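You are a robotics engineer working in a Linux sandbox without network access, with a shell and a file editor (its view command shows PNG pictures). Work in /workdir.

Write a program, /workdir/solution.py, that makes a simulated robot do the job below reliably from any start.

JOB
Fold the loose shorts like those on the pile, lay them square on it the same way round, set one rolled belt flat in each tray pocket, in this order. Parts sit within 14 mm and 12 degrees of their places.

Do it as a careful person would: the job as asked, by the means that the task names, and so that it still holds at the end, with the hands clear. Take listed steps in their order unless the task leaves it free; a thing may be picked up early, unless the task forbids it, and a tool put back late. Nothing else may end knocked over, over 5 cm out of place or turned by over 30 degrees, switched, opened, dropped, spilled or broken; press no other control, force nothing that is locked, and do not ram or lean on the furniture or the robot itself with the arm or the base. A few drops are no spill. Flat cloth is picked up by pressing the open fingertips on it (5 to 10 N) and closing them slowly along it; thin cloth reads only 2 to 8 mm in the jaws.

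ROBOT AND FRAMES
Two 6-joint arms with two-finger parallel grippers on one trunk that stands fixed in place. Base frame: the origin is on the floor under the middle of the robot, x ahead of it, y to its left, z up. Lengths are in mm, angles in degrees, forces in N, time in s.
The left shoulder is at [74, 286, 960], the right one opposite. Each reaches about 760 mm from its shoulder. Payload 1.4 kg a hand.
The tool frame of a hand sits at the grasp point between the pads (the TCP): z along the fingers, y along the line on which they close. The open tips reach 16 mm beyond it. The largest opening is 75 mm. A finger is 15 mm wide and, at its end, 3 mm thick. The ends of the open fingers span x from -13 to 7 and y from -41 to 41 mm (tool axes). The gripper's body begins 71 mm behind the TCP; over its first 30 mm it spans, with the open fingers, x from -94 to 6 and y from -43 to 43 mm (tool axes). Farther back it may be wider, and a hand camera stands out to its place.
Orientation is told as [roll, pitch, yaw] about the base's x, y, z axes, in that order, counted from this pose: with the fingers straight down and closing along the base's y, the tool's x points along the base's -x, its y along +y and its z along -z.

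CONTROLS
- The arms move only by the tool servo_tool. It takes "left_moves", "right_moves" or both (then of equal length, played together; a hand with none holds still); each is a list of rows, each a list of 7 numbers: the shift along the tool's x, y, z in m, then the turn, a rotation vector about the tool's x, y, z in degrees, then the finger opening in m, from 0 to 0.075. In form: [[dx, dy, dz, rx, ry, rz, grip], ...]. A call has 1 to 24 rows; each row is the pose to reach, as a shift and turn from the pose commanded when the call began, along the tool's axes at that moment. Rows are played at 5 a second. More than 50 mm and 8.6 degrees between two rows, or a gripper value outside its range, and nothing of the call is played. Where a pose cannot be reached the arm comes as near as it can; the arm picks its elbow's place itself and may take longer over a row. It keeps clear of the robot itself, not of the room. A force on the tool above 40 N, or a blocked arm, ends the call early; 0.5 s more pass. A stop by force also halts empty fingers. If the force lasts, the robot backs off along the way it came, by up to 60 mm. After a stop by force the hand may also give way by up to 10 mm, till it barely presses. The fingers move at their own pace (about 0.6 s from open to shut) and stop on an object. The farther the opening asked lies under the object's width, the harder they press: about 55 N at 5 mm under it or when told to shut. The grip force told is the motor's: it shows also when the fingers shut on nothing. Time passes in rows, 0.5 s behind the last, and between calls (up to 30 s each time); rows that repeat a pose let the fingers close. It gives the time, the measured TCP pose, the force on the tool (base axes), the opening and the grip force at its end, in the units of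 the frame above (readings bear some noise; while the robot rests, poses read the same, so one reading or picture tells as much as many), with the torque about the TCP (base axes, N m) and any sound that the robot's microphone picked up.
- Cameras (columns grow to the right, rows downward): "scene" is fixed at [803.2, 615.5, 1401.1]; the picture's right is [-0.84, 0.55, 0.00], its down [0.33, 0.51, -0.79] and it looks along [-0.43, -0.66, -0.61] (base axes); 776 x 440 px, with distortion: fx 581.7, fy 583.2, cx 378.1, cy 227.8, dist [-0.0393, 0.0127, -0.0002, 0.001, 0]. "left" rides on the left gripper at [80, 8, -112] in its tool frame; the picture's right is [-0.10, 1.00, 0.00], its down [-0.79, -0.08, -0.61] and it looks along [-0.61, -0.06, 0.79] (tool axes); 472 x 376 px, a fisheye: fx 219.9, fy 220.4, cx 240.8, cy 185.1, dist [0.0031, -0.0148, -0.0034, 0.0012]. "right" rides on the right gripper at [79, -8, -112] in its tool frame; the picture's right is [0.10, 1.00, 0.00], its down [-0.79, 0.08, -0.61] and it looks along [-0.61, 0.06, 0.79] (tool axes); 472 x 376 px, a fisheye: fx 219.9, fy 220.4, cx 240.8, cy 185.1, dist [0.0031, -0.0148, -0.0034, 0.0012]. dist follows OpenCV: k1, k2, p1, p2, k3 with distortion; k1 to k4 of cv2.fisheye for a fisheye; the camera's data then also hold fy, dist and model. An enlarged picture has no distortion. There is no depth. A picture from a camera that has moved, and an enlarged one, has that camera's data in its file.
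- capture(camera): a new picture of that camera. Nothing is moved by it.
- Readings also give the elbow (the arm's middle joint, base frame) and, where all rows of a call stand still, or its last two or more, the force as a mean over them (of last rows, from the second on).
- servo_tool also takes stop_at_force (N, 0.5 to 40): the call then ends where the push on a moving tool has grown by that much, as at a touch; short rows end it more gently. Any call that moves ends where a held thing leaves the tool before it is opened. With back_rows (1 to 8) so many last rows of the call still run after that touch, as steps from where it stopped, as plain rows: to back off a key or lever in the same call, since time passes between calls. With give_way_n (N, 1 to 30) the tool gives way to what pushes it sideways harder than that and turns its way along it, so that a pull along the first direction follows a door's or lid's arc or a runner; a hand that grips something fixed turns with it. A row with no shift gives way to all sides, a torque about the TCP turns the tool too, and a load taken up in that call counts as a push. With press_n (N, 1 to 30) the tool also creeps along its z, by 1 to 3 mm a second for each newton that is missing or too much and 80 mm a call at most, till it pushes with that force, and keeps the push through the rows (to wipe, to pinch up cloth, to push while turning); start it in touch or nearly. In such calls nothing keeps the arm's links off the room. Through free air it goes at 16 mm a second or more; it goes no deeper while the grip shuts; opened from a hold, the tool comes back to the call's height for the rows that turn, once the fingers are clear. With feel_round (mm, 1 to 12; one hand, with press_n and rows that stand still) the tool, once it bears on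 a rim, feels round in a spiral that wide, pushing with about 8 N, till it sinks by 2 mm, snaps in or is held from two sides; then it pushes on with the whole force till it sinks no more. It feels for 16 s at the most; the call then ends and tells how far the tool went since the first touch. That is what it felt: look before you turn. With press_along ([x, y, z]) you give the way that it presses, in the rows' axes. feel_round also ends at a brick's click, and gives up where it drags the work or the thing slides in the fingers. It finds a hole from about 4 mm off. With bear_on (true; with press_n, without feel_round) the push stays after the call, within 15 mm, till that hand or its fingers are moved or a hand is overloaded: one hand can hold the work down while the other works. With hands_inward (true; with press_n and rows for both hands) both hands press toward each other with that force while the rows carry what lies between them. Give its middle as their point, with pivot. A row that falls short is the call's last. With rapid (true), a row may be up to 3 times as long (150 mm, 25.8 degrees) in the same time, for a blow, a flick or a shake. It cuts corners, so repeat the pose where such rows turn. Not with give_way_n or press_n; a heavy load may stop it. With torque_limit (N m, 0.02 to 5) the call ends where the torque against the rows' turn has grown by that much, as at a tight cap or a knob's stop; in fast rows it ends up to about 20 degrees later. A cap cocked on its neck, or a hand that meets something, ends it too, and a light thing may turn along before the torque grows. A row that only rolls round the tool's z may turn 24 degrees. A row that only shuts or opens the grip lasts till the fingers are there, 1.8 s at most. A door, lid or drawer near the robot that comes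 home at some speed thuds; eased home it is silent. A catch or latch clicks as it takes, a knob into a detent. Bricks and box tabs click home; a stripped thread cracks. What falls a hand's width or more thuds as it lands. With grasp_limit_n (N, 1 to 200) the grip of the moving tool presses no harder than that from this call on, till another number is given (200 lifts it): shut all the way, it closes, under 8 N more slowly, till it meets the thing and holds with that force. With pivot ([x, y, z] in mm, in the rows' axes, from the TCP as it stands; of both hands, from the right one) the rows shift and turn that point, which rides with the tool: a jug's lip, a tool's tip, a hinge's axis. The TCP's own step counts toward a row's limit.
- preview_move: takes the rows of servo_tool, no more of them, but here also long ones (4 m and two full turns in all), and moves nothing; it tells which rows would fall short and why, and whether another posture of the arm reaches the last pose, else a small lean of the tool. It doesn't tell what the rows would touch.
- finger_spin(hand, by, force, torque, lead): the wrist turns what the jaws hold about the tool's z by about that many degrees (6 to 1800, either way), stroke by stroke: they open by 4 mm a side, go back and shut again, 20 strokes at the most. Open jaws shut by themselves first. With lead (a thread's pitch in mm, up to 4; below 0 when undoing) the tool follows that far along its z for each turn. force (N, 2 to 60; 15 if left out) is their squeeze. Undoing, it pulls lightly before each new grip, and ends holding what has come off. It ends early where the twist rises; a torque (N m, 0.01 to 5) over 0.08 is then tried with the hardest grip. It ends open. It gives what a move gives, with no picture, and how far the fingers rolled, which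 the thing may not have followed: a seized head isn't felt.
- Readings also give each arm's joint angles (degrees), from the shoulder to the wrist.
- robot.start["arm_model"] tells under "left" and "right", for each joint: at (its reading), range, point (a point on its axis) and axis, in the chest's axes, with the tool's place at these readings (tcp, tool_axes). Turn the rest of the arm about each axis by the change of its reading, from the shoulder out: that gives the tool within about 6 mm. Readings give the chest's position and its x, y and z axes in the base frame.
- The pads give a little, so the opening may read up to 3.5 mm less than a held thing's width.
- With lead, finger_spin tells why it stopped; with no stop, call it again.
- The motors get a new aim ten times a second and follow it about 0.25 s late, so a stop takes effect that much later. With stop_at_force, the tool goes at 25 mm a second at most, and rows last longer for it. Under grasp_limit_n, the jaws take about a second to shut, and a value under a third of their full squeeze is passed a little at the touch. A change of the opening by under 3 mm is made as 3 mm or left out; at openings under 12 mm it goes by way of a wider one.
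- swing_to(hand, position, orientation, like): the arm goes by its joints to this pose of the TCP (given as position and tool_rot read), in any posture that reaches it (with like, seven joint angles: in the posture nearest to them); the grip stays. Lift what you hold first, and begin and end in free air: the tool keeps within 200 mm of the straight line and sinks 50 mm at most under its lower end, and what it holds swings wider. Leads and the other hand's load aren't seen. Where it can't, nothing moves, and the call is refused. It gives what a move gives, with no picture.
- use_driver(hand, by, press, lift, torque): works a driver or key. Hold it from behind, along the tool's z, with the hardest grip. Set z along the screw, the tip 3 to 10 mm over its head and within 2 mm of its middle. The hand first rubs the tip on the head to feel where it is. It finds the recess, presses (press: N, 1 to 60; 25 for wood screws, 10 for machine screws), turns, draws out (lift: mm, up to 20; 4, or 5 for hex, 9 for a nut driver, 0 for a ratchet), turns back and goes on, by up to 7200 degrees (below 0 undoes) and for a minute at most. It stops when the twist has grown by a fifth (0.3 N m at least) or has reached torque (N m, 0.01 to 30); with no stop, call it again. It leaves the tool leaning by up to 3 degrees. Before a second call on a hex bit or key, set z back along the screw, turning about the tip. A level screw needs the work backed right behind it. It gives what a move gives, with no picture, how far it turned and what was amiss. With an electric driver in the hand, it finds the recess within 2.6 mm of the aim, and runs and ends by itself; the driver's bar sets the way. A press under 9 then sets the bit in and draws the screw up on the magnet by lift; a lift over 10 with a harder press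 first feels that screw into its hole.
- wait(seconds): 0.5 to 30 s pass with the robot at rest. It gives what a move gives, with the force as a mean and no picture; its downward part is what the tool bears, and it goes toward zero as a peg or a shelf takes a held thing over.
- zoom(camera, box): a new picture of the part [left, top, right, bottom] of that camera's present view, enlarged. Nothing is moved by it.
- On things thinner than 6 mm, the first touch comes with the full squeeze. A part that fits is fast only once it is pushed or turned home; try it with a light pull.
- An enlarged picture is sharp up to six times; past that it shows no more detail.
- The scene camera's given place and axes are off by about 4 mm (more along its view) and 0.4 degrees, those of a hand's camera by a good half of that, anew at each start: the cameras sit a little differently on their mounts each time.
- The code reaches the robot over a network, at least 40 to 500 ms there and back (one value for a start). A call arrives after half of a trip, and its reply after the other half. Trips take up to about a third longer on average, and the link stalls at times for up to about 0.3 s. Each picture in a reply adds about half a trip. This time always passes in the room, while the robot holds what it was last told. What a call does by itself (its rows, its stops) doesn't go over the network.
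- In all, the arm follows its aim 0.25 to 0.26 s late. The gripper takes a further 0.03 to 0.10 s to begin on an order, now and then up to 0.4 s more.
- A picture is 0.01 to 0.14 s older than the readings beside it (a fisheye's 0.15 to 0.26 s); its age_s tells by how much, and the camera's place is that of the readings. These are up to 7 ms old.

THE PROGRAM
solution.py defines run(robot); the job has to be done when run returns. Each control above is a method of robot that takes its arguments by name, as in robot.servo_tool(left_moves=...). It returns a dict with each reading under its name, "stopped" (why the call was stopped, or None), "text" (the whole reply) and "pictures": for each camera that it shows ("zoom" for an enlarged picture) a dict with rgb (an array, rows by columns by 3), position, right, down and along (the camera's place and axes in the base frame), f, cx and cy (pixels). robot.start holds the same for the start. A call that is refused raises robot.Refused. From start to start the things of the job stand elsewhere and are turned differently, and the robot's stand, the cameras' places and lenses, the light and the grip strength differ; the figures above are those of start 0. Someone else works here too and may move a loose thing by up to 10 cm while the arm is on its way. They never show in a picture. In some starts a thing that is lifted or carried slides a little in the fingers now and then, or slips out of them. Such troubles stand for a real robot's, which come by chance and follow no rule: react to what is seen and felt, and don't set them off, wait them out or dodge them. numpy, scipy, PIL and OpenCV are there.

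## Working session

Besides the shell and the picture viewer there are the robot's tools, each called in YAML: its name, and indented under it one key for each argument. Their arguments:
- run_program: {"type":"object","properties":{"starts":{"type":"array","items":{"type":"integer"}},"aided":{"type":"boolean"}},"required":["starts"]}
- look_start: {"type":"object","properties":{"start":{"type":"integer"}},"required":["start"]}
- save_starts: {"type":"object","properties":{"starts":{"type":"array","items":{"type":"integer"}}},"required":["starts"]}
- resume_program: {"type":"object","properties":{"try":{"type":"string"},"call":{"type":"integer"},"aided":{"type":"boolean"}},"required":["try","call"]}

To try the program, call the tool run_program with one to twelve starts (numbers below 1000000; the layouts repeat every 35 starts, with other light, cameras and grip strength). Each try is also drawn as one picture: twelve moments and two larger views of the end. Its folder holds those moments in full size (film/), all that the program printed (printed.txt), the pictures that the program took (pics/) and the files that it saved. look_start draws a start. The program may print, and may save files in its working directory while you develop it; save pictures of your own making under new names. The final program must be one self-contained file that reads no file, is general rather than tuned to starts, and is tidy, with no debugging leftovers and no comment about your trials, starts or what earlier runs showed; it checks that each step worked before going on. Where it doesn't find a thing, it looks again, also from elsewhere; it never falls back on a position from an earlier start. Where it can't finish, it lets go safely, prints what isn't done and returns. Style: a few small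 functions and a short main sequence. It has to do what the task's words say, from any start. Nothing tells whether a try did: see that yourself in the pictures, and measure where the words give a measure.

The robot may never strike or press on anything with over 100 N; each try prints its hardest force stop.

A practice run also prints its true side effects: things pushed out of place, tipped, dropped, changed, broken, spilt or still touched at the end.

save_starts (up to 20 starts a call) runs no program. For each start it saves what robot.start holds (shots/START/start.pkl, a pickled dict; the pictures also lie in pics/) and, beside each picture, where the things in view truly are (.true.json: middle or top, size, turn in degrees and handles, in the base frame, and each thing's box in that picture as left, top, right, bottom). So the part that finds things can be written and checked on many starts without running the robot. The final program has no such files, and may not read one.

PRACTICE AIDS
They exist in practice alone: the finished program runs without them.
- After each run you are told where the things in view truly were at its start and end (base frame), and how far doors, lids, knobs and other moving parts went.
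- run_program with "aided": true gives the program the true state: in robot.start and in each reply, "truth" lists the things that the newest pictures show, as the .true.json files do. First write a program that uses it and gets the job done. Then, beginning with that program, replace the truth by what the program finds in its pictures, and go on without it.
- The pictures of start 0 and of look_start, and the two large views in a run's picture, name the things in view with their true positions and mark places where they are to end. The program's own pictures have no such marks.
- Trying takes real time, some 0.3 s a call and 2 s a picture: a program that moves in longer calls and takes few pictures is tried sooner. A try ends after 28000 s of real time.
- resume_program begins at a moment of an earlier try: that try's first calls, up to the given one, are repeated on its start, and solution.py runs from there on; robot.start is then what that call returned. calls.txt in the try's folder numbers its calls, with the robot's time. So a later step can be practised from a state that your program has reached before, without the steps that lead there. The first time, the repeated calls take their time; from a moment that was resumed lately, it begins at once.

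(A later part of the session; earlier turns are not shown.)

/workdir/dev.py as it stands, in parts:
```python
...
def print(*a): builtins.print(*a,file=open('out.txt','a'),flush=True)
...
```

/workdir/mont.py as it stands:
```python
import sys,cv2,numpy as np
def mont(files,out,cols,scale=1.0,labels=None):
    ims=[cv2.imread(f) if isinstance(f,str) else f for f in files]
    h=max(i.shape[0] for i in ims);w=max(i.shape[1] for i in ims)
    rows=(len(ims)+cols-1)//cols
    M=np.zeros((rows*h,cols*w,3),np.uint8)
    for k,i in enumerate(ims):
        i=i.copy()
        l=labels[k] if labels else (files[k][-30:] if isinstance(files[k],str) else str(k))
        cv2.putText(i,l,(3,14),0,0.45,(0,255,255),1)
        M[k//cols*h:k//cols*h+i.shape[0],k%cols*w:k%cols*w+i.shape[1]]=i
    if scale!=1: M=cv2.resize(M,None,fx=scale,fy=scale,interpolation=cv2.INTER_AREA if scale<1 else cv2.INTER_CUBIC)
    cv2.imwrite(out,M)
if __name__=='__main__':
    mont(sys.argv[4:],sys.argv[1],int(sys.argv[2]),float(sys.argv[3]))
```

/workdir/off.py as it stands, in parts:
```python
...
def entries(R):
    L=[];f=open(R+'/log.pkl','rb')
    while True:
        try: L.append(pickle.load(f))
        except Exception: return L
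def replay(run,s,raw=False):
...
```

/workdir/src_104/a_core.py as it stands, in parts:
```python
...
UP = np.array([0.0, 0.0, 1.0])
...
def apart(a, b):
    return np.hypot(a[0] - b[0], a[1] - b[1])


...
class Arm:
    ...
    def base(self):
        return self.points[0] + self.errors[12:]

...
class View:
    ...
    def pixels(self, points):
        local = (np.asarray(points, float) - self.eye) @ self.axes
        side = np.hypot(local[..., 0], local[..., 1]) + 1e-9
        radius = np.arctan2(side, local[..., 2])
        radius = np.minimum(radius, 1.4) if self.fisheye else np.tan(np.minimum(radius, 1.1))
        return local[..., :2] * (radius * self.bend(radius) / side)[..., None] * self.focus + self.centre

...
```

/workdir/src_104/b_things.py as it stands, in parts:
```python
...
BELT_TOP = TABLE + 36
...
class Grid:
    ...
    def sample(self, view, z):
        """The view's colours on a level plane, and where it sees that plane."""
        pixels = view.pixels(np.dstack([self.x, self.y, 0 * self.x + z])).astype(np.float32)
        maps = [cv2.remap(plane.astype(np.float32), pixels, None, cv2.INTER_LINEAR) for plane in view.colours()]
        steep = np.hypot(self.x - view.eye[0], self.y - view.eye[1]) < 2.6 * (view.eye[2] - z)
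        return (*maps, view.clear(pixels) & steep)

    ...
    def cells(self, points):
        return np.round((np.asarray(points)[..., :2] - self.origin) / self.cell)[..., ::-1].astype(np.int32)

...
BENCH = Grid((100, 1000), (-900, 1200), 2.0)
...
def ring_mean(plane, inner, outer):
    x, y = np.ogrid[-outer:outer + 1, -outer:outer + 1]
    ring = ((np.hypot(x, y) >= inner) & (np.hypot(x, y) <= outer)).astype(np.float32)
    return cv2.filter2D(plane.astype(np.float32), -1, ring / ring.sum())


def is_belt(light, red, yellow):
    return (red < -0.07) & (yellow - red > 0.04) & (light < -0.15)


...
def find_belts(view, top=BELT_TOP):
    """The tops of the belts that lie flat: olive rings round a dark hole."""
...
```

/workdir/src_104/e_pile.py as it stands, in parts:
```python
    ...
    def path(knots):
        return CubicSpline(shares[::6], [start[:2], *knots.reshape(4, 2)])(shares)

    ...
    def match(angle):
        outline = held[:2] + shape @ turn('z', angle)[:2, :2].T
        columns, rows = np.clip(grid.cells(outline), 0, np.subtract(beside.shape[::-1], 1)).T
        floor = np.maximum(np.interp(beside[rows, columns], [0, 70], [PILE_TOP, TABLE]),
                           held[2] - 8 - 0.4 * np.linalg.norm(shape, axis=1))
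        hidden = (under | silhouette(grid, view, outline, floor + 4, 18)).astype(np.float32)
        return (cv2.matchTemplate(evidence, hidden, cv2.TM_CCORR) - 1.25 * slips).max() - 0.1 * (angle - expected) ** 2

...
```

```bash
cd /workdir && cat src/b_things.py && cat pv.py && ls runs/104_start60 runs/104_start130
```

```text
# ---------------------------------------------------------------- belts and tray in pictures

BELT_TOP = TABLE + 36
TRAY_BOX = np.array([[x, y, z] for x in (-75, 75) for y in (-75, 75) for z in (TABLE, TABLE + 22)])
COMPASS = np.array([way(a)[:2] for a in range(0, 360, 10)])


class Grid:
    """A map of part of the table: rows run along x, columns along y."""

    def __init__(self, x_range, y_range, cell):
        self.origin, self.cell = np.array([x_range[0], y_range[0]], float), cell
        self.x, self.y = np.meshgrid(np.arange(*x_range, cell), np.arange(*y_range, cell), indexing='ij')

    def sample(self, view, z):
        """The view's colours on a level plane, and where it sees that plane."""
        pixels = view.pixels(np.dstack([self.x, self.y, 0 * self.x + z])).astype(np.float32)
        maps = [cv2.remap(plane.astype(np.float32), pixels, None, cv2.INTER_LINEAR) for plane in view.colours()]
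        steep = np.hypot(self.x - view.eye[0], self.y - view.eye[1]) < 2.6 * (view.eye[2] - z)
        return (*maps, view.clear(pixels) & steep)

    def points(self, cells):
        """Table coordinates of (column, row) cells."""
        return np.asarray(cells, float)[..., ::-1] * self.cell + self.origin

    def cells(self, points):
        return np.round((np.asarray(points)[..., :2] - self.origin) / self.cell)[..., ::-1].astype(np.int32)

    def fill(self, polygon):
        return cv2.fillPoly(np.zeros(self.x.shape, np.uint8), [self.cells(polygon)], 1) > 0

    def clearance(self, free):
        return cv2.distanceTransform(np.pad(free, 1).astype(np.uint8), cv2.DIST_L2, 5)[1:-1, 1:-1] * self.cell


BENCH = Grid((100, 1000), (-900, 1200), 2.0)


def outlines(mask, least=0):
    found = cv2.findContours(mask.astype(np.uint8), cv2.RETR_EXTERNAL, cv2.CHAIN_APPROX_NONE)[0]
    return [contour[:, 0] for contour in found if cv2.contourArea(contour) >= least]


def disc(radius):
    x, y = np.ogrid[-int(radius):int(radius) + 1, -int(radius):int(radius) + 1]
    return (np.hypot(x, y) <= radius + 0.3).astype(np.uint8)


def closed(mask, radius):
    return cv2.morphologyEx(mask.astype(np.uint8), cv2.MORPH_CLOSE, disc(radius)) > 0


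def opened(mask, radius):
    return cv2.morphologyEx(mask.astype(np.uint8), cv2.MORPH_OPEN, disc(radius)) > 0


def ring_mean(plane, inner, outer):
    x, y = np.ogrid[-outer:outer + 1, -outer:outer + 1]
    ring = ((np.hypot(x, y) >= inner) & (np.hypot(x, y) <= outer)).astype(np.float32)
    return cv2.filter2D(plane.astype(np.float32), -1, ring / ring.sum())


def is_belt(light, red, yellow):
    return (red < -0.07) & (yellow - red > 0.04) & (light < -0.15)


def is_tray(light, red, yellow):
    return (red > 0.2) & (yellow > -0.05)


def find_belts(view, top=BELT_TOP):
    """The tops of the belts that lie flat: olive rings round a dark hole."""
    light, red, yellow, seen = BENCH.sample(view, top)
    olive = is_belt(light, red, yellow) & seen
    hole = ring_mean(light, 6, 10) - ring_mean(light, 0, 3)
    share = ring_mean(olive, 5, 10)
    scores = np.where((share > 0.8) & (ring_mean(olive, 17, 19) < 0.5) & (hole > 0.15), hole + 4 * share, 0)
    tops = []
    while scores.max() > 0:
        peak = np.unravel_index(scores.argmax(), scores.shape)
        near = tuple(slice(max(0, i - 4), i + 5) for i in peak)
        weights = np.maximum(hole[near] - hole[near].max() / 2, 0)
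        tops.append(at([np.average(grid[near], weights=weights) for grid in (BENCH.x, BENCH.y)], top))
        scores[np.hypot(BENCH.x - tops[-1][0], BENCH.y - tops[-1][1]) < 45] = 0
    return tops


def find_lumps(view, others):
    """The middles of belts that lie any way up, apart from the known others: olive, with a stripe and a buckle."""
    light, red, yellow, seen = BENCH.sample(view, TABLE + 28)
    for other in others:
        seen &= np.hypot(BENCH.x - other[0], BENCH.y - other[1]) > 40
    olive = opened(is_belt(light, red, yellow) & seen, 1)
    solid = opened(closed((red < -0.06) & seen & (BENCH.clearance(~olive) < 18), 3), 5)
    boxes = [cv2.minAreaRect(BENCH.points(outline).astype(np.float32)) for outline in outlines(solid, 280)]
    shares = ring_mean(olive, 0, 12)
    return [at(middle, BELT_TOP) for middle, size, _ in boxes
            if min(size) > 24 and max(size) < 95 and shares[tuple(BENCH.cells(middle)[::-1])] > 0.15]


def fit_tray(view, outline):
    """Middle and heading of a tray whose silhouette is the outline, or None."""
    level = TRAY_BOX[:, 2].mean()
    seen = view.on_plane(outline, level)[:, :2]
    middle, size, angle = cv2.minAreaRect(seen.astype(np.float32))
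    if min(size) < 110 or max(size) > 280:
        return None

    def misses(x):
        rays = TRAY_BOX @ turn('z', x[2]).T * [x[3], x[3], 1] + at(x, 0) - view.eye
        cast = view.eye + rays * (level - view.eye[2]) / rays[:, 2:]
        hidden = (cast[:, :2] @ COMPASS.T).max(0) - (seen @ COMPASS.T).max(0)
        return np.r_[np.where(hidden > 0, 2 * np.log1p(abs(hidden) / 2), hidden), 60 * (x[3] - 1)]

    fit = least_squares(misses, [*middle, angle, 1], x_scale=[1, 1, 1, 0.01], loss='soft_l1', max_nfev=25)
    good = abs(fit.x[3] - 1) < 0.18 and np.percentile(abs(fit.fun), 70) < 3.5
    return (at(fit.x, level), fit.x[2]) if good and 100 < fit.x[0] < 950 else None


def find_trays(view):
    """The tray as [(middle, heading)] if the picture shows it whole."""
    hulls = [cv2.convexHull(outline)[:, 0] for outline in outlines(closed(is_tray(*view.colours()), 2), 200)]
    fits = [fit_tray(view, hull) for hull in hulls if view.clear(hull).all() and view.rays(hull)[:, 2].max() < -0.3]
    return [fit for fit in fits if fit]


def gather(points, radius):
    """Middles of the clusters of points, the fullest first."""
    points, middles = np.array(points).reshape(-1, 3), []
    while len(points):
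        near = np.linalg.norm(points[:, None] - points, axis=2) < radius
        middles.append(np.median(points[near[near.sum(1).argmax()]], axis=0))
        points = points[np.linalg.norm(points - middles[-1], axis=1) > max(radius, 40)]
    return middles


# ---------------------------------------------------------------- calibration

POSTURES = [(-39, -20, 150, -8, 47, -86), (-16, -15, 99, 31, 84, -83), (22, 7, 122, -4, 96, -76),
            (31, 3, 90, 72, 110, -47), (-8, 49, 44, 81, 82, -105), (-27, 29, 76, 79, 87, 7),
            (14, 47, 51, 54, 111, 38), (28, 0, 106, 54, 131, 75), (7, -2, 148, -28, 110, 100),
            (6, 2, 103, 70, 88, 86), (-41, 13, 78, 58, 42, 53)]
ARM_SPREAD = [0.6, 0.8, 0.8, 2.5, 2.5, 2.5, 0.001, 0.05, 0.05, 0.15, 0.3, 0.3, 2.5, 2, 2.5]
SPREADS = np.array(2 * ARM_SPREAD + 2 * [0.25, 0.25, 0.25, 2, 2, 2] + [0.3, 0.3, 0.3, 4, 4, 6])


def set_errors(rig, scores):
    """Share out the errors, given in units of their spreads. Straight ahead, an arm is read almost truly."""
    rig.scores, values = scores, scores * SPREADS
    for hand, own in zip(rig.hands, values[:30].reshape(2, 15)):
        ahead = np.array([0, 25, 75, 80, 90, 0])
        moved = hand.forward(ahead + own[:6])[0] - hand.forward(ahead)[0]
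        hand.errors = np.r_[own[:12], own[12:] - moved[:3, 3]]
    rig.mounts = dict(zip(('left', 'right', 'scene'), values[30:].reshape(3, 6)))


def sightings(views, marks, gate):
    """(view, index of the mark, ray in the camera's axes) for each belt or tray seen near a mark."""
    for view, points in views:
        for point in points:
            index = np.linalg.norm(marks - point, axis=1).argmin()
            if np.linalg.norm(marks[index] - point) < gate:
                ray = (point - view.eye) @ view.axes
                yield view, index, ray / np.linalg.norm(ray)


def robust_fit(misses, x, weights, scale):
    """Gauss-Newton on rows of misses, heeding outliers less; weights hold x near zero."""
    for _ in range(3):
        miss = misses(x)
        slopes = np.stack([(misses(x + 1e-3 * unit) - miss) / 1e-3 for unit in np.eye(len(x))], -1)
        step = np.zeros(len(x))
        for _ in range(15):
            trust = 1 / (1 + ((miss + slopes @ step) ** 2).sum(1) / scale ** 2)
            normal = np.einsum('n,nki,nkj->ij', trust, slopes, slopes, optimize=True) + np.diag(weights)
            step = -np.linalg.solve(normal, np.einsum('n,nki,nk->i', trust, slopes, miss) + weights * x)
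        x = x + step
    return x


def adjust(rig, marks, seen, scale):
    """Fit the errors of the arms and cameras, and the marks, to the sightings."""
    groups = []
    for hand in (*rig.hands, None):
        own = [(view.told, view.q, index, ray) for view, index, ray in seen if view.hand is hand]
        groups += [(hand, *map(np.array, zip(*own)))] if own else []

    def misses(x):
        set_errors(rig, x[:48])
        places, parts = marks + x[48:].reshape(-1, 2) @ np.eye(2, 3), []
        for hand, told, q, index, rays in groups:
            mount = rig.mounts[hand.name if hand else 'scene']
            poses = told @ frame(mount[3:], spin(mount[:3]))
            poses = hand.correction(q) @ poses if hand else poses
            local = ((places[index] - poses[:, :3, 3])[:, None] @ poses[:, :3, :3])[:, 0]
            parts.append((local / np.linalg.norm(local, axis=1)[:, None] - rays) / 0.003)
        return np.vstack(parts)

    loose = np.zeros(2 * len(marks))
    x = robust_fit(misses, np.r_[rig.scores, loose], np.r_[np.ones(48), loose + 1e-5], scale)
    set_errors(rig, x[:48])
    return marks + x[48:].reshape(-1, 2) @ np.eye(2, 3)


def fit_views(rig, views, passes):
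    """Adjust in passes of (gate, scale); gives the belts' places."""
    for gate, scale in passes:
        belts = [find_belts(view) for view in views]
        trays = [[middle for middle, _ in find_trays(view)] for view in views]
        trusted = 1 if gate > 40 and len(belts[0]) >= 3 else len(views)
        marks = np.array(gather(sum(belts[:trusted], []), gate / 2)[:4] + gather(sum(trays, []), gate)[:1])
        if len(marks) < 3:
            raise Trouble('the belts and the tray were not found')
        seen = list(sightings(zip(views, map(list.__add__, belts, trays)), marks, gate))
        marks = adjust(rig, marks, seen, scale)
        for view in views:
            view.correct()
    return [mark for mark in marks if mark[2] == BELT_TOP]


def tour(rig, hand, middle):
    """Pictures of the things from many postures of one arm."""
    facing = np.clip(hand.bearing(middle), -50, 50) * hand.axes[0, 2]
    views = [rig.look(hand) for posture in POSTURES if rig.swing(hand, np.add(posture, [facing, 0, 0, 0, 0, 0]))]
    rig.rest(hand)
    return views
# pv.py run start first [cols] [scale]: logged pictures in order
from off import *
run=sys.argv[1];ims=[];lab=[]
for s in map(int,sys.argv[2].split(',')):
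    rig,V=replay(run,s);sel=sys.argv[3]
    W=[V[int(i)] for i in sel.split(',')] if sel[-1].isdigit() else [v for v in V if any(t in v.name+':'+v.e['tag'] for t in sel.split(','))]
    for v in W:
        im=(255*(v.rgb[...,::-1]/255.)**.75).astype(np.uint8).copy()
        for t in v.truth or []:
            for k,q in enumerate(t.get('own_corners',[])): cv2.circle(im,tuple(map(int,v.pixels(q))),4,[(0,0,255),(0,255,0),(0,255,255),(255,0,255)][k],-1)
        k=min(560/im.shape[1],380/im.shape[0]);ims.append(cv2.resize(im,None,fx=k,fy=k,interpolation=cv2.INTER_AREA));lab.append(f'{s} {V.index(v)} {v.e["tag"]}')
mont(ims,'v/a.png',int(sys.argv[4]) if len(sys.argv)>4 else 3,float(sys.argv[5]) if len(sys.argv)>5 else .8,lab)
runs/104_start130:
calls.txt
film
film.png
log.pkl
out.txt
pics
printed.txt
solution.py
states.pkl

runs/104_start60:
calls.txt
film
film.png
log.pkl
out.txt
pics
printed.txt
solution.py
states.pkl
```

```bash
cd /workdir && cat runs/104_start60/out.txt | tail -60; cat off.py; python3 - <<'E'
from off import *
rig,V=replay('104',60)
for i,v in enumerate(V):
    if i>25: print(i,v.name,v.e['tag'],[ (np.round(t.get('middle',t.get('top',[0,0,0]))).tolist()) for t in (v.truth or []) if 'belt' in t.get('name','')])
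E
```

```text
== survey t 0 real 0
== find_cloth t 72.7 real 107
== upset t 102.2 real 130
106 find_lumps ( ([426.7  27.7 776. ] [ 329.2 -106.5  776. ] [ 311.3 -272.8  776. ])) -> ([490.5 -82.5 776. ])
106 sight_belt (  0) -> ([492.1 -82.3 776. ] True)
     truth [[495.0, -82.0, 758.0]]
114 pick_up ( right  ([483.9 -86.3 771.2] R)) -> True
      w 0.0 0.0
125 find_lumps ( ([ 362. -198.  776.] [ 329.2 -106.5  776. ] [ 311.3 -272.8  776. ])) -> ([489.2 -81.4 776. ] [425.5  28.5 776. ])
125 sight_belt (  1) -> ([426.   27.1 776. ] True)
     truth [[428.0, 27.0, 758.0]]
   !! 131.7 servo_tool stopped in row 2 (right hand): the force on the tool passed its limit at 43 N (the readings are from after the stop); the commanded pose is now the measured one []
132 pick_up ( right  ([419.1  21.2 771.2] R)) -> False
      w 0.0 74.6
== fill_tray t 133.6 real 159
146 pick_up ( right  ([636.6 -91.1 762.4] R)) -> True
      w 0.0 3.0
169 pick_up ( right  ([ 582.  -130.8  764.4] R)) -> True
      w 0.0 3.2
186 find_lumps ( ([ 362. -198.  776.] [ 329.2 -106.5  776. ] [ 311.3 -272.8  776. ])) -> ([471. -84. 776.] [426.  31. 776.])
186 sight_belt (  1) -> ([425.9  27.1 776. ] True)
     truth [[428.0, 27.0, 758.0]]
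195 pick_up ( right  ([421.9  23.6 775.2] R)) -> True
      w 0.0 52.3
   !! 198.8 servo_tool stopped in row 2 (right hand): the arm was blocked; the commanded pose is now the measured one []
204 carry_belt ( right  1 [ 671.1 -111.1  780. ]) -> None
212 find_lumps ( ([ 362. -198.  776.] [ 676.3 -109.6  780. ] [ 311.3 -272.8  776. ])) -> ([ 331. -105.  776.])
212 sight_belt (  2) -> ([ 328.3 -106.8  776. ] True)
     truth [[330.0, -106.0, 758.0]]
223 pick_up ( right  ([ 323.1 -110.3  774.4] R)) -> True
      w 0.0 52.9
232 carry_belt ( right  2 [631.7 -53.  780. ]) -> None
238 find_lumps ( ([ 676.6 -111.6  780. ] [631.9 -55.1 780. ] [ 311.3 -272.8  776. ])) -> ([ 736.8 -651.2  776. ] [ 552.2 -356.3  776. ])
241 find_lumps ( ([ 676.6 -111.6  780. ] [631.9 -55.1 780. ] [ 311.3 -272.8  776. ])) -> ([ 857.6 -733.8  776. ] [469. -88. 776.])
241 sight_belt (  0) -> ([473.1 -85.1 776. ] True)
     truth [[476.0, -85.0, 758.0]]
244 find_lumps ( ([ 676.6 -111.6  780. ] [631.9 -55.1 780. ] [ 311.3 -272.8  776. ])) -> ([471. -84. 776.])
244 sight_belt (  0) -> ([473.1 -84.5 776. ] True)
     truth [[476.0, -85.0, 758.0]]
255 pick_up ( right  ([469.4 -86.4 775.8] R)) -> True
      w 0.0 52.6
262 carry_belt ( right  0 [ 620.1 -156.3  780. ]) -> None
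268 find_lumps ( ([ 619.4 -153.9  780. ] [ 675.9 -109.3  780. ] [631.2 -52.8 780. ])) -> ([ 311. -272.  776.])
268 sight_belt (  3) -> ([ 311.8 -273.8  776. ] True)
     truth [[312.0, -273.0, 758.0]]
280 pick_up ( right  ([ 309.5 -271.9  776.4] R)) -> True
      w 0.0 52.5
287 carry_belt ( right  3 [574.8 -97.4 780. ]) -> None
296 raised_belts ( ) -> ()
== end t 313.7 real 335
# offline helpers
import glob,pickle,json,sys,numpy as np,cv2
from mont import mont
np.set_printoptions(precision=2,suppress=True,linewidth=200)
exec(''.join(open(f).read()+'\n\n' for f in sorted(glob.glob('/workdir/src/[a-y]_*.py'))))
class Fake:
    class Refused(Exception): pass
    def __init__(s,start): s.start=start
def start(s):
    d=pickle.load(open(f'/workdir/shots/{s}/start.pkl','rb'));rig=Rig(Fake(d));V={}
    for h in (rig.left,rig.right,None):
        n=h.name if h else 'scene';V[n]=View(rig,h,d['pictures'][n]);rig.wood[n]=V[n].wood_colour()
    return rig,V
def entries(R):
    L=[];f=open(R+'/log.pkl','rb')
    while True:
        try: L.append(pickle.load(f))
        except Exception: return L
def replay(run,s,raw=False):
    R=glob.glob(f'/workdir/runs/{run}*_start{s}')[0];L=entries(R)
    d=pickle.load(open(f'/workdir/shots/{s%35}/start.pkl','rb'));rig=Rig(Fake(d));V=[]
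    try:
        st=pickle.loads(pickle.load(open(R+'/states.pkl','rb'))[0][2])
        for h,dd in zip(rig.hands,st['hands']): h.__dict__.update(dd)
    except Exception as e: print(e)
    for e in L:
        h={'left':rig.left,'right':rig.right,'scene':None}[e['cam']];e['pic']['rgb']=cv2.imdecode(e['pic']['rgb'],1)
        if not raw: rig.left.errors,rig.right.errors,rig.mounts,_=e['cal']
        rig.wood=e['cal'][3]
        if h: h.q,h.width=e['q'],e['opening']
        v=View(rig,h,e['pic']);v.truth=e['truth'];v.e=e;V.append(v)
    return rig,V
def truths(V,name): return np.array(list({tuple(t['centre']) for v in V for t in v.truth or [] if t['name']==name}))
def dry(hand,path,step=30):
    "worst shortfall, worst joint step and postures along a path of poses"
    pts=[(np.array(p,float),r,0,0) for p,r in path];q=hand.posture(*pts[0][:2]);worst=jump=0;qs=[q.astype(int).tolist()]
    for a,b in zip(pts,pts[1:]):
        n=int(np.ceil(max(1,np.linalg.norm(b[0]-a[0])/step,np.linalg.norm(twist(a[1].T@b[1]))/7.8)))
        for i in range(n):
            p,r,*_=between(a,b,(i+1)/n);q2=hand.solve(p,r,q);P=hand.forward(q2)[0]
            worst=max(worst,np.linalg.norm(P[:3,3]-p)+np.linalg.norm(twist(r@P[:3,:3].T)));jump=max(jump,abs(q2-q).max());q=q2
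        qs.append(q.astype(int).tolist())
    return int(worst),int(jump),qs
26 left peek<find_cloth [[0, 0, 0], [0, 0, 0], [0, 0, 0], [0, 0, 0]]
27 left peek<find_cloth [[0, 0, 0], [0, 0, 0], [0, 0, 0], [0, 0, 0]]
28 left peek<find_cloth [[0, 0, 0], [0, 0, 0], [0, 0, 0], [0, 0, 0]]
29 right peek<search [[0, 0, 0], [0, 0, 0], [0, 0, 0], [0, 0, 0]]
30 right peek<search [[0, 0, 0], [0, 0, 0], [0, 0, 0], [0, 0, 0]]
31 right peek<search [[0, 0, 0], [0, 0, 0], [0, 0, 0], [0, 0, 0]]
32 right share_below<move_tray [[0, 0, 0], [0, 0, 0], [0, 0, 0], [0, 0, 0]]
33 right peek<search [[0, 0, 0], [0, 0, 0], [0, 0, 0], [0, 0, 0]]
34 right peek<search [[0, 0, 0], [0, 0, 0], [0, 0, 0], [0, 0, 0]]
35 right share_below<move_tray [[0, 0, 0], [0, 0, 0], [0, 0, 0], [0, 0, 0]]
36 right peek<search [[0, 0, 0], [0, 0, 0], [0, 0, 0], [0, 0, 0]]
37 right peek<search [[0, 0, 0], [0, 0, 0], [0, 0, 0], [0, 0, 0]]
38 right peek<search [[0, 0, 0], [0, 0, 0], [0, 0, 0], [0, 0, 0]]
39 right share_below<carry_belt [[0, 0, 0], [0, 0, 0], [0, 0, 0], [0, 0, 0]]
40 right peek<search [[0, 0, 0], [0, 0, 0], [0, 0, 0], [0, 0, 0]]
41 right peek<search [[0, 0, 0], [0, 0, 0], [0, 0, 0], [0, 0, 0]]
42 right peek<search [[0, 0, 0], [0, 0, 0], [0, 0, 0], [0, 0, 0]]
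43 right share_below<carry_belt [[0, 0, 0], [0, 0, 0], [0, 0, 0], [0, 0, 0]]
44 right peek<search [[0, 0, 0], [0, 0, 0], [0, 0, 0], [0, 0, 0]]
45 right peek<search [[0, 0, 0], [0, 0, 0], [0, 0, 0], [0, 0, 0]]
46 right peek<search [[0, 0, 0], [0, 0, 0], [0, 0, 0], [0, 0, 0]]
47 right peek<search [[0, 0, 0], [0, 0, 0], [0, 0, 0], [0, 0, 0]]
48 right share_below<carry_belt [[0, 0, 0], [0, 0, 0], [0, 0, 0], [0, 0, 0]]
49 right peek<search [[0, 0, 0], [0, 0, 0], [0, 0, 0], [0, 0, 0]]
50 right peek<search [[0, 0, 0], [0, 0, 0], [0, 0, 0], [0, 0, 0]]
51 right share_below<carry_belt [[0, 0, 0], [0, 0, 0], [0, 0, 0], [0, 0, 0]]
52 right peek<search [[0, 0, 0], [0, 0, 0], [0, 0, 0], [0, 0, 0]]
53 right raised_belts<g [[0, 0, 0], [0, 0, 0], [0, 0, 0], [0, 0, 0]]
54 right raised_belts<g [[0, 0, 0], [0, 0, 0], [0, 0, 0], [0, 0, 0]]
55 right peek<search [[0, 0, 0], [0, 0, 0], [0, 0, 0], [0, 0, 0]]
56 scene steps<steps [[0, 0, 0], [0, 0, 0], [0, 0, 0], [0, 0, 0]]
```

View /workdir/runs/104_start60/film.png

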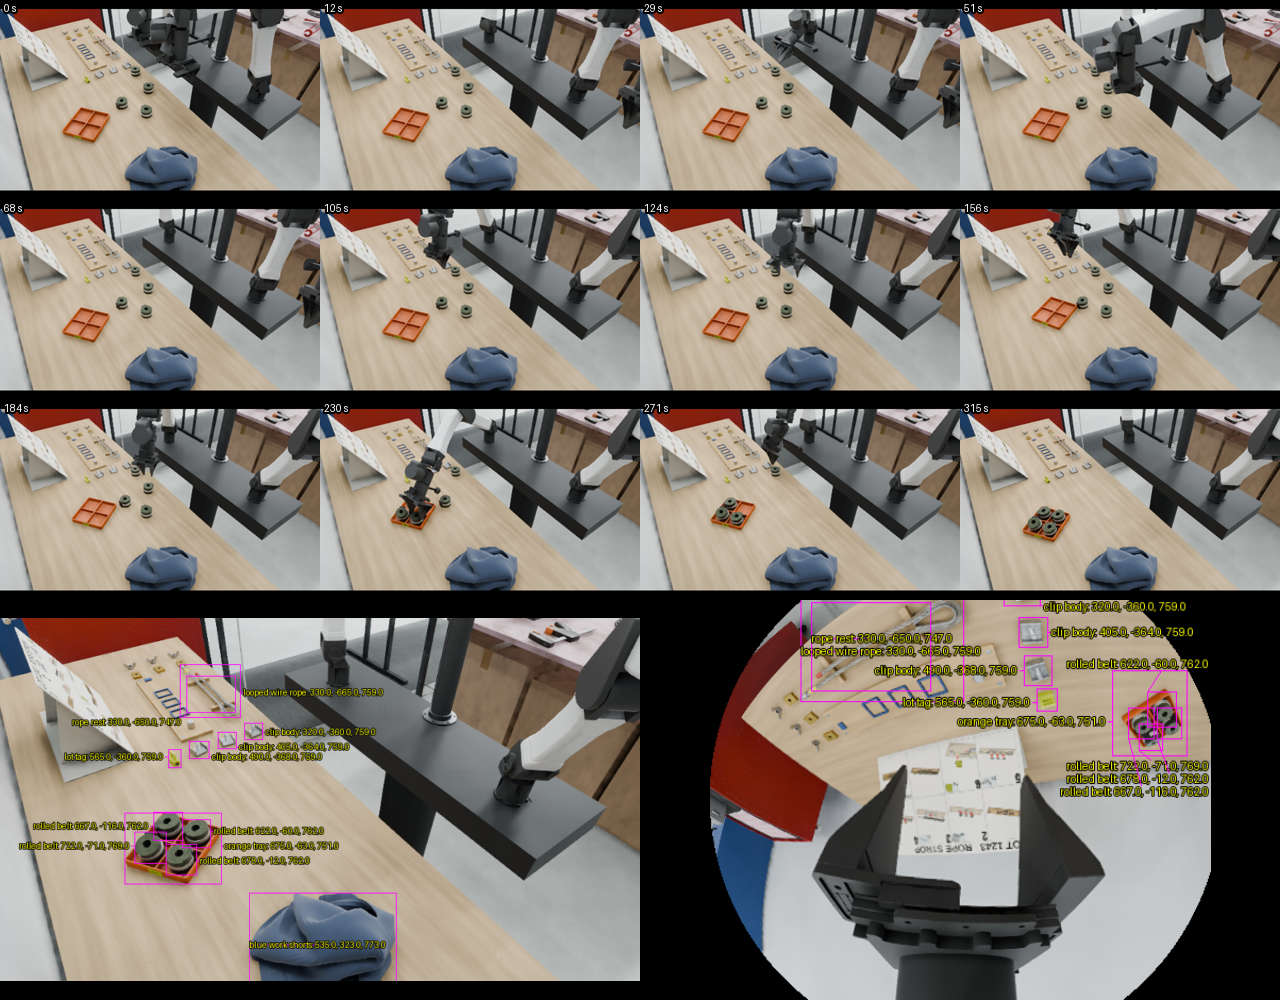

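```bash
cd /workdir && grep -n -i -B2 -A4 blocked runs/104_start60/calls.txt | cut -c1-250; python3 - <<'E'
from off import *
rig,V=replay('104',60)
ims=[];lab=[]
for i in (40,44,49,52,53,54,55):
    v=V[i]
    print(i,[np.round(t['centre']).tolist() for t in v.truth or [] if 'belt' in t['name']],np.round(find_belts(v,BELT_TOP+4)[:],1).tolist(), v.eye.round())
    tr=[t for t in v.truth if 'tray' in t['name']][0]
    c=v.pixels(np.array(tr['centre'],float)).astype(int)
    im=(255*(v.rgb[...,::-1]/255.)**.7).astype(np.uint8)
    im=im[max(0,c[1]-75):c[1]+75,max(0,c[0]-85):c[0]+85]
    ims.append(cv2.resize(im,(425,375),interpolation=cv2.INTER_CUBIC));lab.append(str(i))
mont(ims,'v/a.png',4,.8,lab)
a,b=V[53],V[54]
A=find_belts(a,BELT_TOP+4);B=find_belts(b,BELT_TOP+4);base=b.eye-a.eye
for p in A:
    q=min(B,key=lambda q:apart(p,q));print(p,q,(p-q)@base/(base@base)*(a.eye[2]-BELT_TOP))
E
```

```text
40 [[674.0, -111.0, 769.0], [312.0, -273.0, 758.0], [330.0, -106.0, 758.0], [476.0, -85.0, 758.0]] [[555.1, -40.6, 780.0], [820.9, -50.0, 780.0]] [ 358. -204. 1066.]
44 [[674.0, -111.0, 769.0], [312.0, -273.0, 758.0], [630.0, -52.0, 762.0], [476.0, -85.0, 758.0]] [[472.3, -88.5, 780.0], [629.1, -53.8, 780.0], [684.6, -106.7, 780.0]] [ 365. -200. 1066.]
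49 [[674.0, -111.0, 769.0], [312.0, -273.0, 758.0], [630.0, -52.0, 762.0], [621.0, -156.0, 762.0]] [[617.9, -156.1, 780.0], [628.5, -52.0, 780.0], [683.6, -104.3, 780.0]] [ 368. -202. 1064.]
52 [[674.0, -111.0, 769.0], [575.0, -102.0, 762.0], [630.0, -52.0, 762.0], [621.0, -156.0, 762.0]] [[573.1, -103.5, 780.0], [617.8, -158.2, 780.0], [629.2, -54.3, 780.0], [684.0, -106.5, 780.0]] [ 366. -199. 1065.]
53 [[674.0, -111.0, 769.0], [575.0, -102.0, 762.0], [630.0, -52.0, 762.0], [621.0, -156.0, 762.0]] [[573.6, -101.7, 780.0], [618.9, -156.9, 780.0], [629.3, -52.5, 780.0]] [ 400. -325. 1042.]
54 [[674.0, -111.0, 769.0], [575.0, -102.0, 762.0], [630.0, -52.0, 762.0], [621.0, -156.0, 762.0]] [[618.0, -156.6, 780.0], [572.4, -101.4, 780.0], [628.6, -52.3, 780.0], [658.2, -103.6, 780.0]] [ 320.  -79. 1041.]
55 [[722.0, -71.0, 769.0], [622.0, -60.0, 762.0], [678.0, -12.0, 762.0], [667.0, -116.0, 762.0]] [[619.6, -59.6, 780.0], [676.8, -11.1, 780.0], [663.8, -114.8, 780.0]] [ 394. -176. 1040.]
[ 573.56 -101.73  780.  ] [ 572.36 -101.39  780.  ] -0.7151060036036795
[ 618.94 -156.87  780.  ] [ 617.97 -156.59  780.  ] -0.5818210427131051
[629.28 -52.5  780.  ] [628.57 -52.31 780.  ] -0.41403274685004715
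```

View /workdir/v/a.png

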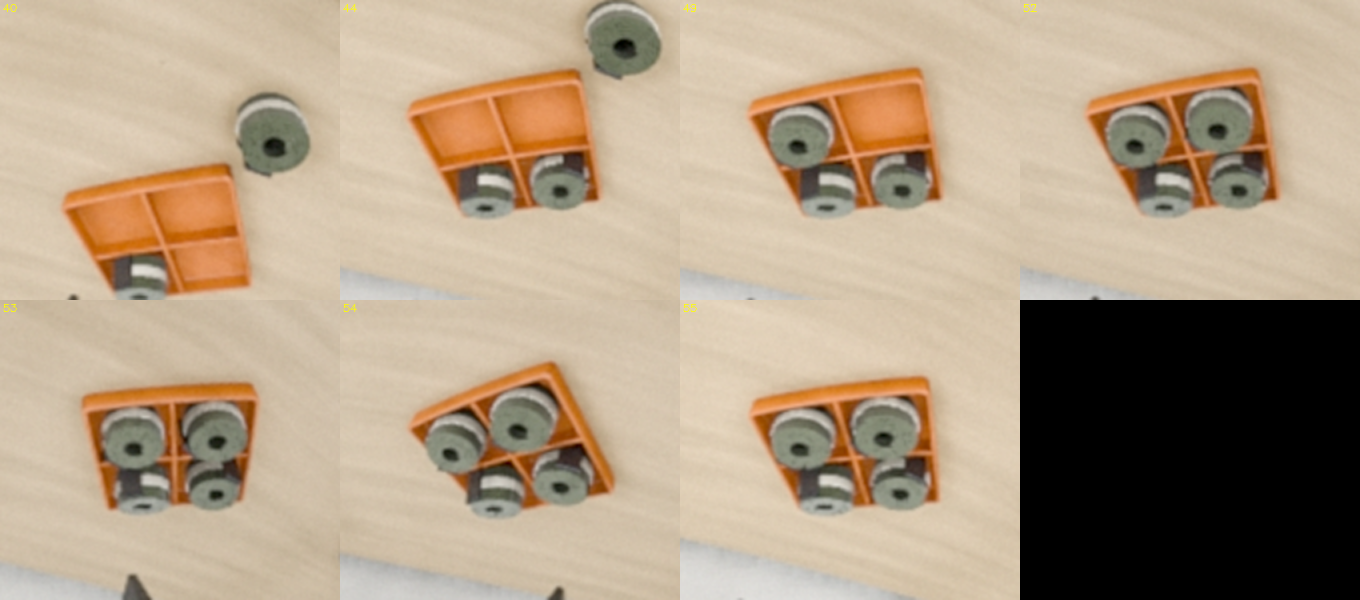

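```bash
cd /workdir && cat > t90.py <<'E'
from off import *
import re,os
from multiprocessing import Pool
def job(R):
    m=re.match(r'.*/(\d+)_start(\d+)',R);run,s=m.group(1),int(m.group(2))
    try:
        L=entries(R)
        if not any('raised_belts' in e['tag'] for e in L): return []
        rig,V=replay(run,s)
    except Exception as e: return []
    out=[];W=[v for v in V if v.e['tag'].startswith('raised_belts')]
    for a,b in zip(W[::2],W[1::2]):
        T=[np.array(t['centre'],float) for t in a.truth or [] if 'belt' in t['name']]
        if len(T)<4: continue
        F=[find_belts(v,BELT_TOP+4) for v in (a,b)];base=b.eye-a.eye
        P=[[next((top for top in f if apart(top,t)<25),np.nan*UP) for t in T] for f in F]
        h=np.subtract(*P)@base/(base@base)*(a.eye[2]-BELT_TOP)
        out.append((run,s,[t[2] for t in T],h.round(1).tolist()))
    return out
Rs=[R for R in glob.glob('/workdir/runs/*_start*') if os.path.exists(R+'/log.pkl') and int(re.match(r'.*/(\d+)_',R).group(1))>=70]
with Pool(8) as p: res=sum(p.map(job,Rs),[])
print(len(res))
for r in res:
    if np.isnan(r[3]).any() or max(r[2])>763 or np.ptp(r[3])>3: print(r)
E
nproc; time timeout 300 python3 t90.py; sed -n '/^class Rig/,/^class View/p' src/a_core.py
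```

```text
2
73
('093', 144, [np.float64(762.0), np.float64(769.0), np.float64(762.0), np.float64(762.0)], [-1.7, 4.0, -0.7, -0.4])
('104', 60, [np.float64(769.0), np.float64(762.0), np.float64(762.0), np.float64(762.0)], [nan, -0.7, -0.4, -0.6])
('104', 130, [np.float64(762.0), np.float64(762.0), np.float64(762.0), np.float64(770.0)], [0.1, 0.0, 0.1, 1.2])
class Rig:
    """The robot: two hands and three cameras."""

    def __init__(self, robot):
        self.robot = robot
        self.left, self.right = self.hands = Hand('left', robot.start), Hand('right', robot.start)
        self.mounts = {name: np.zeros(6) for name in ('left', 'right', 'scene')}
        self.scores, self.wood = np.zeros(48), {}

    def call(self, control, **arguments):
        reply = getattr(self.robot, control)(**arguments)
        for hand in self.hands:
            if hand.name + '_position' in reply:
                hand.read(reply)
        return reply

    def move(self, targets, step=44, rows=1, hold=0, push=0, load=None):
        """Take each hand through its targets, in step. Tells whether all rows were played."""
        for hand in targets:
            hand.load = hand.load if load is None else load
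        points = [waypoints(hand, targets[hand], push) for hand in targets]
        path = []
        for start, end in zip(zip(*points), list(zip(*points))[1:]):
            count = max(max(np.linalg.norm(b[0] - a[0]) / step, np.linalg.norm(twist(a[1].T @ b[1])) / 7.8)
                        for a, b in zip(start, end))
            count = max(rows, int(np.ceil(count)))
            path += [[between(a, b, (i + 1) / count) for a, b in zip(start, end)] for i in range(count)]
        path += path[-1:] * hold
        for first in range(0, len(path), 24):
            part = zip(targets, zip(*path[first:first + 24]))
            reply = self.call('servo_tool', **{hand.name + '_moves': hand.rows(own) for hand, own in part})
            if reply['stopped'] or any('out of reach' in key for key in reply):
                for hand in targets:
                    hand.restart()
                return False
        return True

    def settle(self, *hands, within=2.0):
        """Order away what the soft joints leave between the hands and their goals."""
        for _ in range(3):
            misses = [hand.goal[0] - hand.pose()[0] for hand in hands]
            if np.linalg.norm(misses, axis=1).max() < within:
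                return
            for hand, miss in zip(hands, misses):
                hand.trim = np.clip(hand.trim + 0.8 * miss, -40, 40)
            self.move({hand: (None, None) for hand in hands}, rows=2)

    def swing(self, hand, q):
        """Go to true joint angles by the joints, which also renews the ordered pose."""
        pose = hand.command(q, 0)
        like = np.zeros(7)
        like[hand.used] = q
        angles = Rotation.from_matrix(pose[:3, :3] @ DOWN).as_euler('xyz', degrees=True)
        try:
            reply = self.call('swing_to', hand=hand.name, position=pose[:3, 3].tolist(),
                              orientation=angles.tolist(), like=like.tolist())
        except self.robot.Refused:
            return False
        hand.restart()
        if not reply['stopped']:
            goal = hand.forward(q)[0]
            hand.ordered, hand.goal = pose, (goal[:3, 3] + hand.errors[12:], goal[:3, :3])
        return not reply['stopped']

    def rest(self, *hands):
        """Lift the hands and swing them aside, out of each other's way."""
        self.move({hand: (hand.lifted(), None) for hand in hands}, load=0)
        for hand in hands:
            heading = 45 if hand is self.left else -25
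            pose = at(hand.base + 330 * way(heading), 1080), tool(heading, 25)
            if not self.swing(hand, hand.posture(*pose)):
                self.move({hand: pose})

    def look(self, hand=None):
        """A picture from a hand's camera or from the scene camera, taken once the arms are still."""
        name = hand.name if hand else 'scene'
        for _ in range(6):
            before = np.array([each.q for each in self.hands])
            self.call('wait', seconds=0.5)
            if abs(before - [each.q for each in self.hands]).max() < 1:
                break
        view = View(self, hand, self.call('capture', camera=name)['pictures'][name])
        if name not in self.wood:
            self.wood[name] = view.wood_colour()
        return view


# ---------------------------------------------------------------- pictures

class View:
real	0m26.176s
user	0m44.987s
sys	0m5.589s
```

```bash
cd /workdir && grep -v find_lumps runs/104_start130/out.txt | cut -c1-160 | head -60; cat > t91.py <<'E'
from off import *
rig,V=replay('104',130)
ims=[];lab=[]
def ring_info(view,top,p):
    light, red, yellow, seen = BENCH.sample(view, top)
    olive = is_belt(light, red, yellow) & seen
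    hole = ring_mean(light, 6, 10) - ring_mean(light, 0, 3)
    c=tuple(BENCH.cells(p)[::-1])
    return round(float(hole[c]),2),round(float(ring_mean(olive,5,10)[c]),2),round(float(ring_mean(olive,17,19)[c]),2)
for i,v in enumerate(V):
    if i<28 or not v.hand: continue
    T=[np.array(t['centre'],float) for t in v.truth or [] if 'belt' in t['name']]
    R=[t for t in T if t[2]>764]
    F=find_belts(v,BELT_TOP)
    print(i,v.e['tag'],[t.tolist() for t in R],[(p[:2].round().tolist(),ring_info(v,BELT_TOP,p), int(min([apart(p,t) for t in R]+[999]))) for p in F])
    for t in R:
        c=v.pixels(t).astype(int)
        if not(40<c[0]<430 and 40<c[1]<336): continue
        im=(255*(v.rgb[...,::-1]/255.)**.7).astype(np.uint8).copy()
        for p in F: cv2.circle(im,tuple(map(int,v.pixels(p))),1,(0,0,255),-1)
        im=im[c[1]-40:c[1]+40,c[0]-40:c[0]+40]
        ims.append(cv2.resize(im,(240,240),interpolation=cv2.INTER_CUBIC));lab.append(str(i))
mont(ims,'v/a.png',6,.9,lab)
E
python3 t91.py
```

```text
== survey t 0 real 1
== find_cloth t 72.8 real 105
== upset t 103.1 real 129
107 sight_belt (  0) -> ([492.1 -82.1 776. ] True)
     truth [[495.0, -82.0, 758.0]]
116 pick_up ( right  ([483.9 -86.1 771.2] R)) -> True
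      w 0.0 0.0
127 sight_belt (  1) -> ([425.7  28.3 776. ] True)
     truth [[428.0, 27.0, 758.0]]
   !! 133.8 servo_tool stopped in row 2 (right hand): the force on the tool passed its limit at 43 N (the readings are from after the stop); the commanded pose 
134 pick_up ( right  ([418.8  22.4 771.2] R)) -> False
      w 0.0 74.9
== fill_tray t 135.8 real 154
148 pick_up ( right  ([637.5 -90.7 762.4] R)) -> True
      w 0.0 3.3
168 sight_belt (  1) -> ([426.5  28.1 776. ] True)
     truth [[428.0, 27.0, 758.0]]
177 pick_up ( right  ([422.4  24.6 775.2] R)) -> True
      w 0.0 0.0
182 carry_belt ( right  1 [ 665.7 -117.7  780. ]) -> None
189 sight_belt (  1) -> ([458.9 -56.3 776. ] True)
     truth [[461.0, -57.0, 758.0]]
191 sight_belt (  1) -> ([458.5 -56.8 776. ] True)
     truth [[461.0, -57.0, 758.0]]
202 pick_up ( right  ([453.1 -60.  774.4] R)) -> True
      w 0.0 55.4
212 carry_belt ( right  1 [ 666.2 -117.   780. ]) -> None
218 sight_belt (  2) -> ([ 328.5 -107.1  776. ] True)
     truth [[330.0, -106.0, 758.0]]
229 pick_up ( right  ([ 324.2 -110.1  775.2] R)) -> True
      w 0.0 52.8
238 carry_belt ( right  2 [624.5 -57.7 780. ]) -> None
247 sight_belt (  0) -> ([ 493.  -120.5  776. ] False)
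     truth [[493.0, -118.0, 767.0]]
254 sight_belt (  0) -> ([ 493.2 -118.3  776. ] False)
     truth [[493.0, -118.0, 767.0]]
262 pick_up ( right  ([ 486.5 -121.   777.6] R)) -> True
      w 0.0 60.1
271 tip_over ( right  0 [382. -14. 776.]) -> None
281 sight_belt (  0) -> ([351.2 -26.9 776. ] False)
     truth [[352.0, -28.0, 767.0]]
287 sight_belt (  0) -> ([352.  -26.8 776. ] False)
     truth [[352.0, -28.0, 767.0]]
294 pick_up ( right  ([346.6 -31.6 777.6] R)) -> True
      w 0.0 37.0
305 tip_over ( right  0 [452. -16. 776.]) -> None
312 sight_belt (  0) -> ([427.1 -19.2 776. ] True)
     truth [[447.0, -5.0, 766.0]]
314 sight_belt (  0) -> ([427.1 -17.6 776. ] True)
     truth [[447.0, -5.0, 766.0]]
324 pick_up ( right  ([423.8 -20.1 775.8] R)) -> True
      w 0.0 51.8
332 carry_belt ( right  0 [ 606.8 -159.9  780. ]) -> None
338 sight_belt (  3) -> ([ 310.8 -273.6  776. ] True)
     truth [[312.0, -273.0, 758.0]]
349 pick_up ( right  ([ 308.5 -271.7  776.4] R)) -> True
      w 0.0 52.5
356 carry_belt ( right  3 [570.8 -99.7 780. ]) -> None
365 raised_belts ( ) -> ()
== end t 382.0 real 378
28 peek<find_cloth [] []
29 peek<search [] [([492.0, -82.0], (1.85, 1.0, 0.0), 999), ([426.0, 29.0], (1.84, 1.0, 0.0), 999)]
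30 peek<search [] [([492.0, -81.0], (1.9, 1.0, 0.0), 999), ([426.0, 28.0], (1.52, 1.0, 0.0), 999)]
31 peek<search [] [([426.0, 28.0], (1.72, 1.0, 0.0), 999)]
32 share_below<move_tray [] []
33 peek<search [[490.0, -121.0, 768.0]] [([426.0, 29.0], (1.64, 1.0, 0.0), 163)]
34 peek<search [[490.0, -121.0, 768.0]] [([425.0, 29.0], (1.63, 1.0, 0.0), 163)]
35 peek<search [[490.0, -121.0, 768.0]] [([426.0, 28.0], (1.66, 1.0, 0.0), 162)]
36 peek<search [[490.0, -121.0, 768.0]] [([426.0, 28.0], (1.55, 1.0, 0.0), 162), ([466.0, -111.0], (1.31, 0.65, 0.0), 25)]
37 share_below<carry_belt [[490.0, -121.0, 768.0]] [([426.0, 29.0], (1.66, 1.0, 0.03), 162)]
38 peek<search [[490.0, -121.0, 768.0]] [([459.0, -56.0], (1.74, 1.0, 0.0), 71)]
39 peek<search [[490.0, -121.0, 768.0]] [([459.0, -56.0], (1.98, 1.0, -0.0), 71), ([466.0, -111.0], (1.43, 0.65, 0.07), 25)]
40 peek<search [[490.0, -121.0, 768.0]] [([458.0, -57.0], (1.62, 1.0, 0.0), 71), ([468.0, -114.0], (1.22, 0.61, 0.09), 22)]
41 share_below<carry_belt [[490.0, -121.0, 768.0]] [([459.0, -56.0], (1.77, 1.0, 0.1), 72), ([463.0, -113.0], (1.3, 0.76, 0.32), 28)]
42 peek<search [[493.0, -118.0, 767.0]] [([665.0, -116.0], (1.4, 0.98, 0.02), 172)]
43 peek<search [[493.0, -118.0, 767.0]] [([311.0, -272.0], (1.94, 1.0, 0.0), 238), ([329.0, -107.0], (1.92, 1.0, 0.0), 164)]
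44 share_below<carry_belt [[493.0, -118.0, 767.0]] [([329.0, -106.0], (1.75, 1.0, 0.05), 164), ([453.0, -117.0], (1.44, 0.68, 0.08), 39)]
45 peek<search [[493.0, -118.0, 767.0]] [([629.0, -57.0], (1.3, 1.0, 0.01), 149), ([666.0, -118.0], (1.3, 1.0, 0.03), 173)]
46 peek<search [[493.0, -118.0, 767.0]] [([313.0, -275.0], (1.57, 1.0, 0.0), 238), ([629.0, -57.0], (1.04, 1.0, 0.02), 148), ([666.0, -119.0], (0.88, 0.96, 0.08), 173)]
47 peek<search [[493.0, -118.0, 767.0]] [([311.0, -274.0], (1.93, 1.0, 0.0), 239), ([628.0, -57.0], (0.81, 0.97, 0.02), 147), ([665.0, -118.0], (0.73, 0.95, 0.08), 171)]
48 peek<search [[493.0, -118.0, 767.0]] [([628.0, -55.0], (1.45, 1.0, 0.01), 149)]
49 peek<search [[493.0, -118.0, 767.0]] [([627.0, -56.0], (1.15, 1.0, 0.0), 147), ([664.0, -117.0], (1.05, 1.0, 0.0), 171)]
50 peek<search [[352.0, -28.0, 767.0]] [([628.0, -56.0], (1.47, 1.0, 0.0), 277), ([666.0, -117.0], (1.29, 1.0, 0.03), 325)]
51 peek<search [[352.0, -28.0, 767.0]] [([665.0, -118.0], (1.3, 0.98, 0.12), 326), ([628.0, -57.0], (1.26, 0.91, 0.0), 277)]
52 peek<search [[352.0, -28.0, 767.0]] [([628.0, -57.0], (1.08, 0.99, 0.0), 277), ([665.0, -117.0], (0.93, 0.98, 0.03), 325)]
53 peek<search [[352.0, -28.0, 767.0]] [([666.0, -116.0], (1.1, 1.0, 0.13), 325)]
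54 peek<search [[352.0, -28.0, 767.0]] [([628.0, -58.0], (1.08, 0.98, 0.0), 277), ([665.0, -118.0], (0.78, 0.9, 0.05), 326)]
55 peek<search [[447.0, -5.0, 766.0]] [([628.0, -57.0], (1.47, 1.0, 0.0), 188), ([666.0, -118.0], (1.32, 1.0, 0.0), 246), ([430.0, -22.0], (0.99, 0.63, 0.01), 23)]
56 peek<search [[447.0, -5.0, 766.0]] [([665.0, -118.0], (1.43, 0.98, 0.09), 245), ([427.0, -19.0], (0.95, 0.63, 0.0), 24)]
57 peek<search [[447.0, -5.0, 766.0]] [([665.0, -116.0], (1.32, 0.98, 0.11), 245), ([427.0, -18.0], (0.94, 0.62, 0.0), 23)]
58 share_below<carry_belt [[447.0, -5.0, 766.0]] [([423.0, -20.0], (0.84, 0.97, 0.2), 28)]
59 peek<search [[613.0, -162.0, 770.0]] [([631.0, -54.0], (1.4, 1.0, 0.0), 109), ([678.0, -111.0], (1.29, 1.0, 0.03), 82), ([625.0, -155.0], (0.65, 0.73, 0.01), 13)]
60 peek<search [[613.0, -162.0, 770.0]] [([311.0, -274.0], (2.04, 1.0, 0.0), 322)]
61 share_below<carry_belt [[613.0, -162.0, 770.0]] [([312.0, -273.0], (2.26, 1.0, 0.05), 321)]
62 peek<search [[613.0, -162.0, 770.0]] [([573.0, -102.0], (1.69, 1.0, 0.0), 71), ([633.0, -57.0], (1.52, 1.0, 0.0), 107), ([678.0, -113.0], (1.31, 0.99, 0.02), 81), ([625.0, -158.0], (0.84, 0.74, 0.01), 13)]
63 raised_belts<g [[613.0, -162.0, 770.0]] [([574.0, -99.0], (1.68, 1.0, 0.08), 74), ([632.0, -53.0], (1.48, 1.0, 0.01), 110), ([678.0, -110.0], (1.23, 1.0, 0.03), 83), ([605.0, -163.0], (0.61, 0.67, 0.0), 7)]
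64 raised_belts<g [[613.0, -162.0, 770.0]] [([575.0, -103.0], (1.64, 1.0, 0.02), 70), ([633.0, -57.0], (1.34, 1.0, 0.0), 106), ([679.0, -114.0], (1.27, 1.0, 0.08), 81), ([629.0, -162.0], (0.78, 0.68, 0.07), 15)]
65 peek<search [[663.0, -118.0, 770.0]] [([623.0, -57.0], (1.59, 1.0, 0.09), 73), ([680.0, -9.0], (1.31, 1.0, 0.03), 110), ([727.0, -65.0], (1.23, 0.98, 0.12), 83), ([655.0, -117.0], (0.62, 0.66, 0.04), 7)]
```

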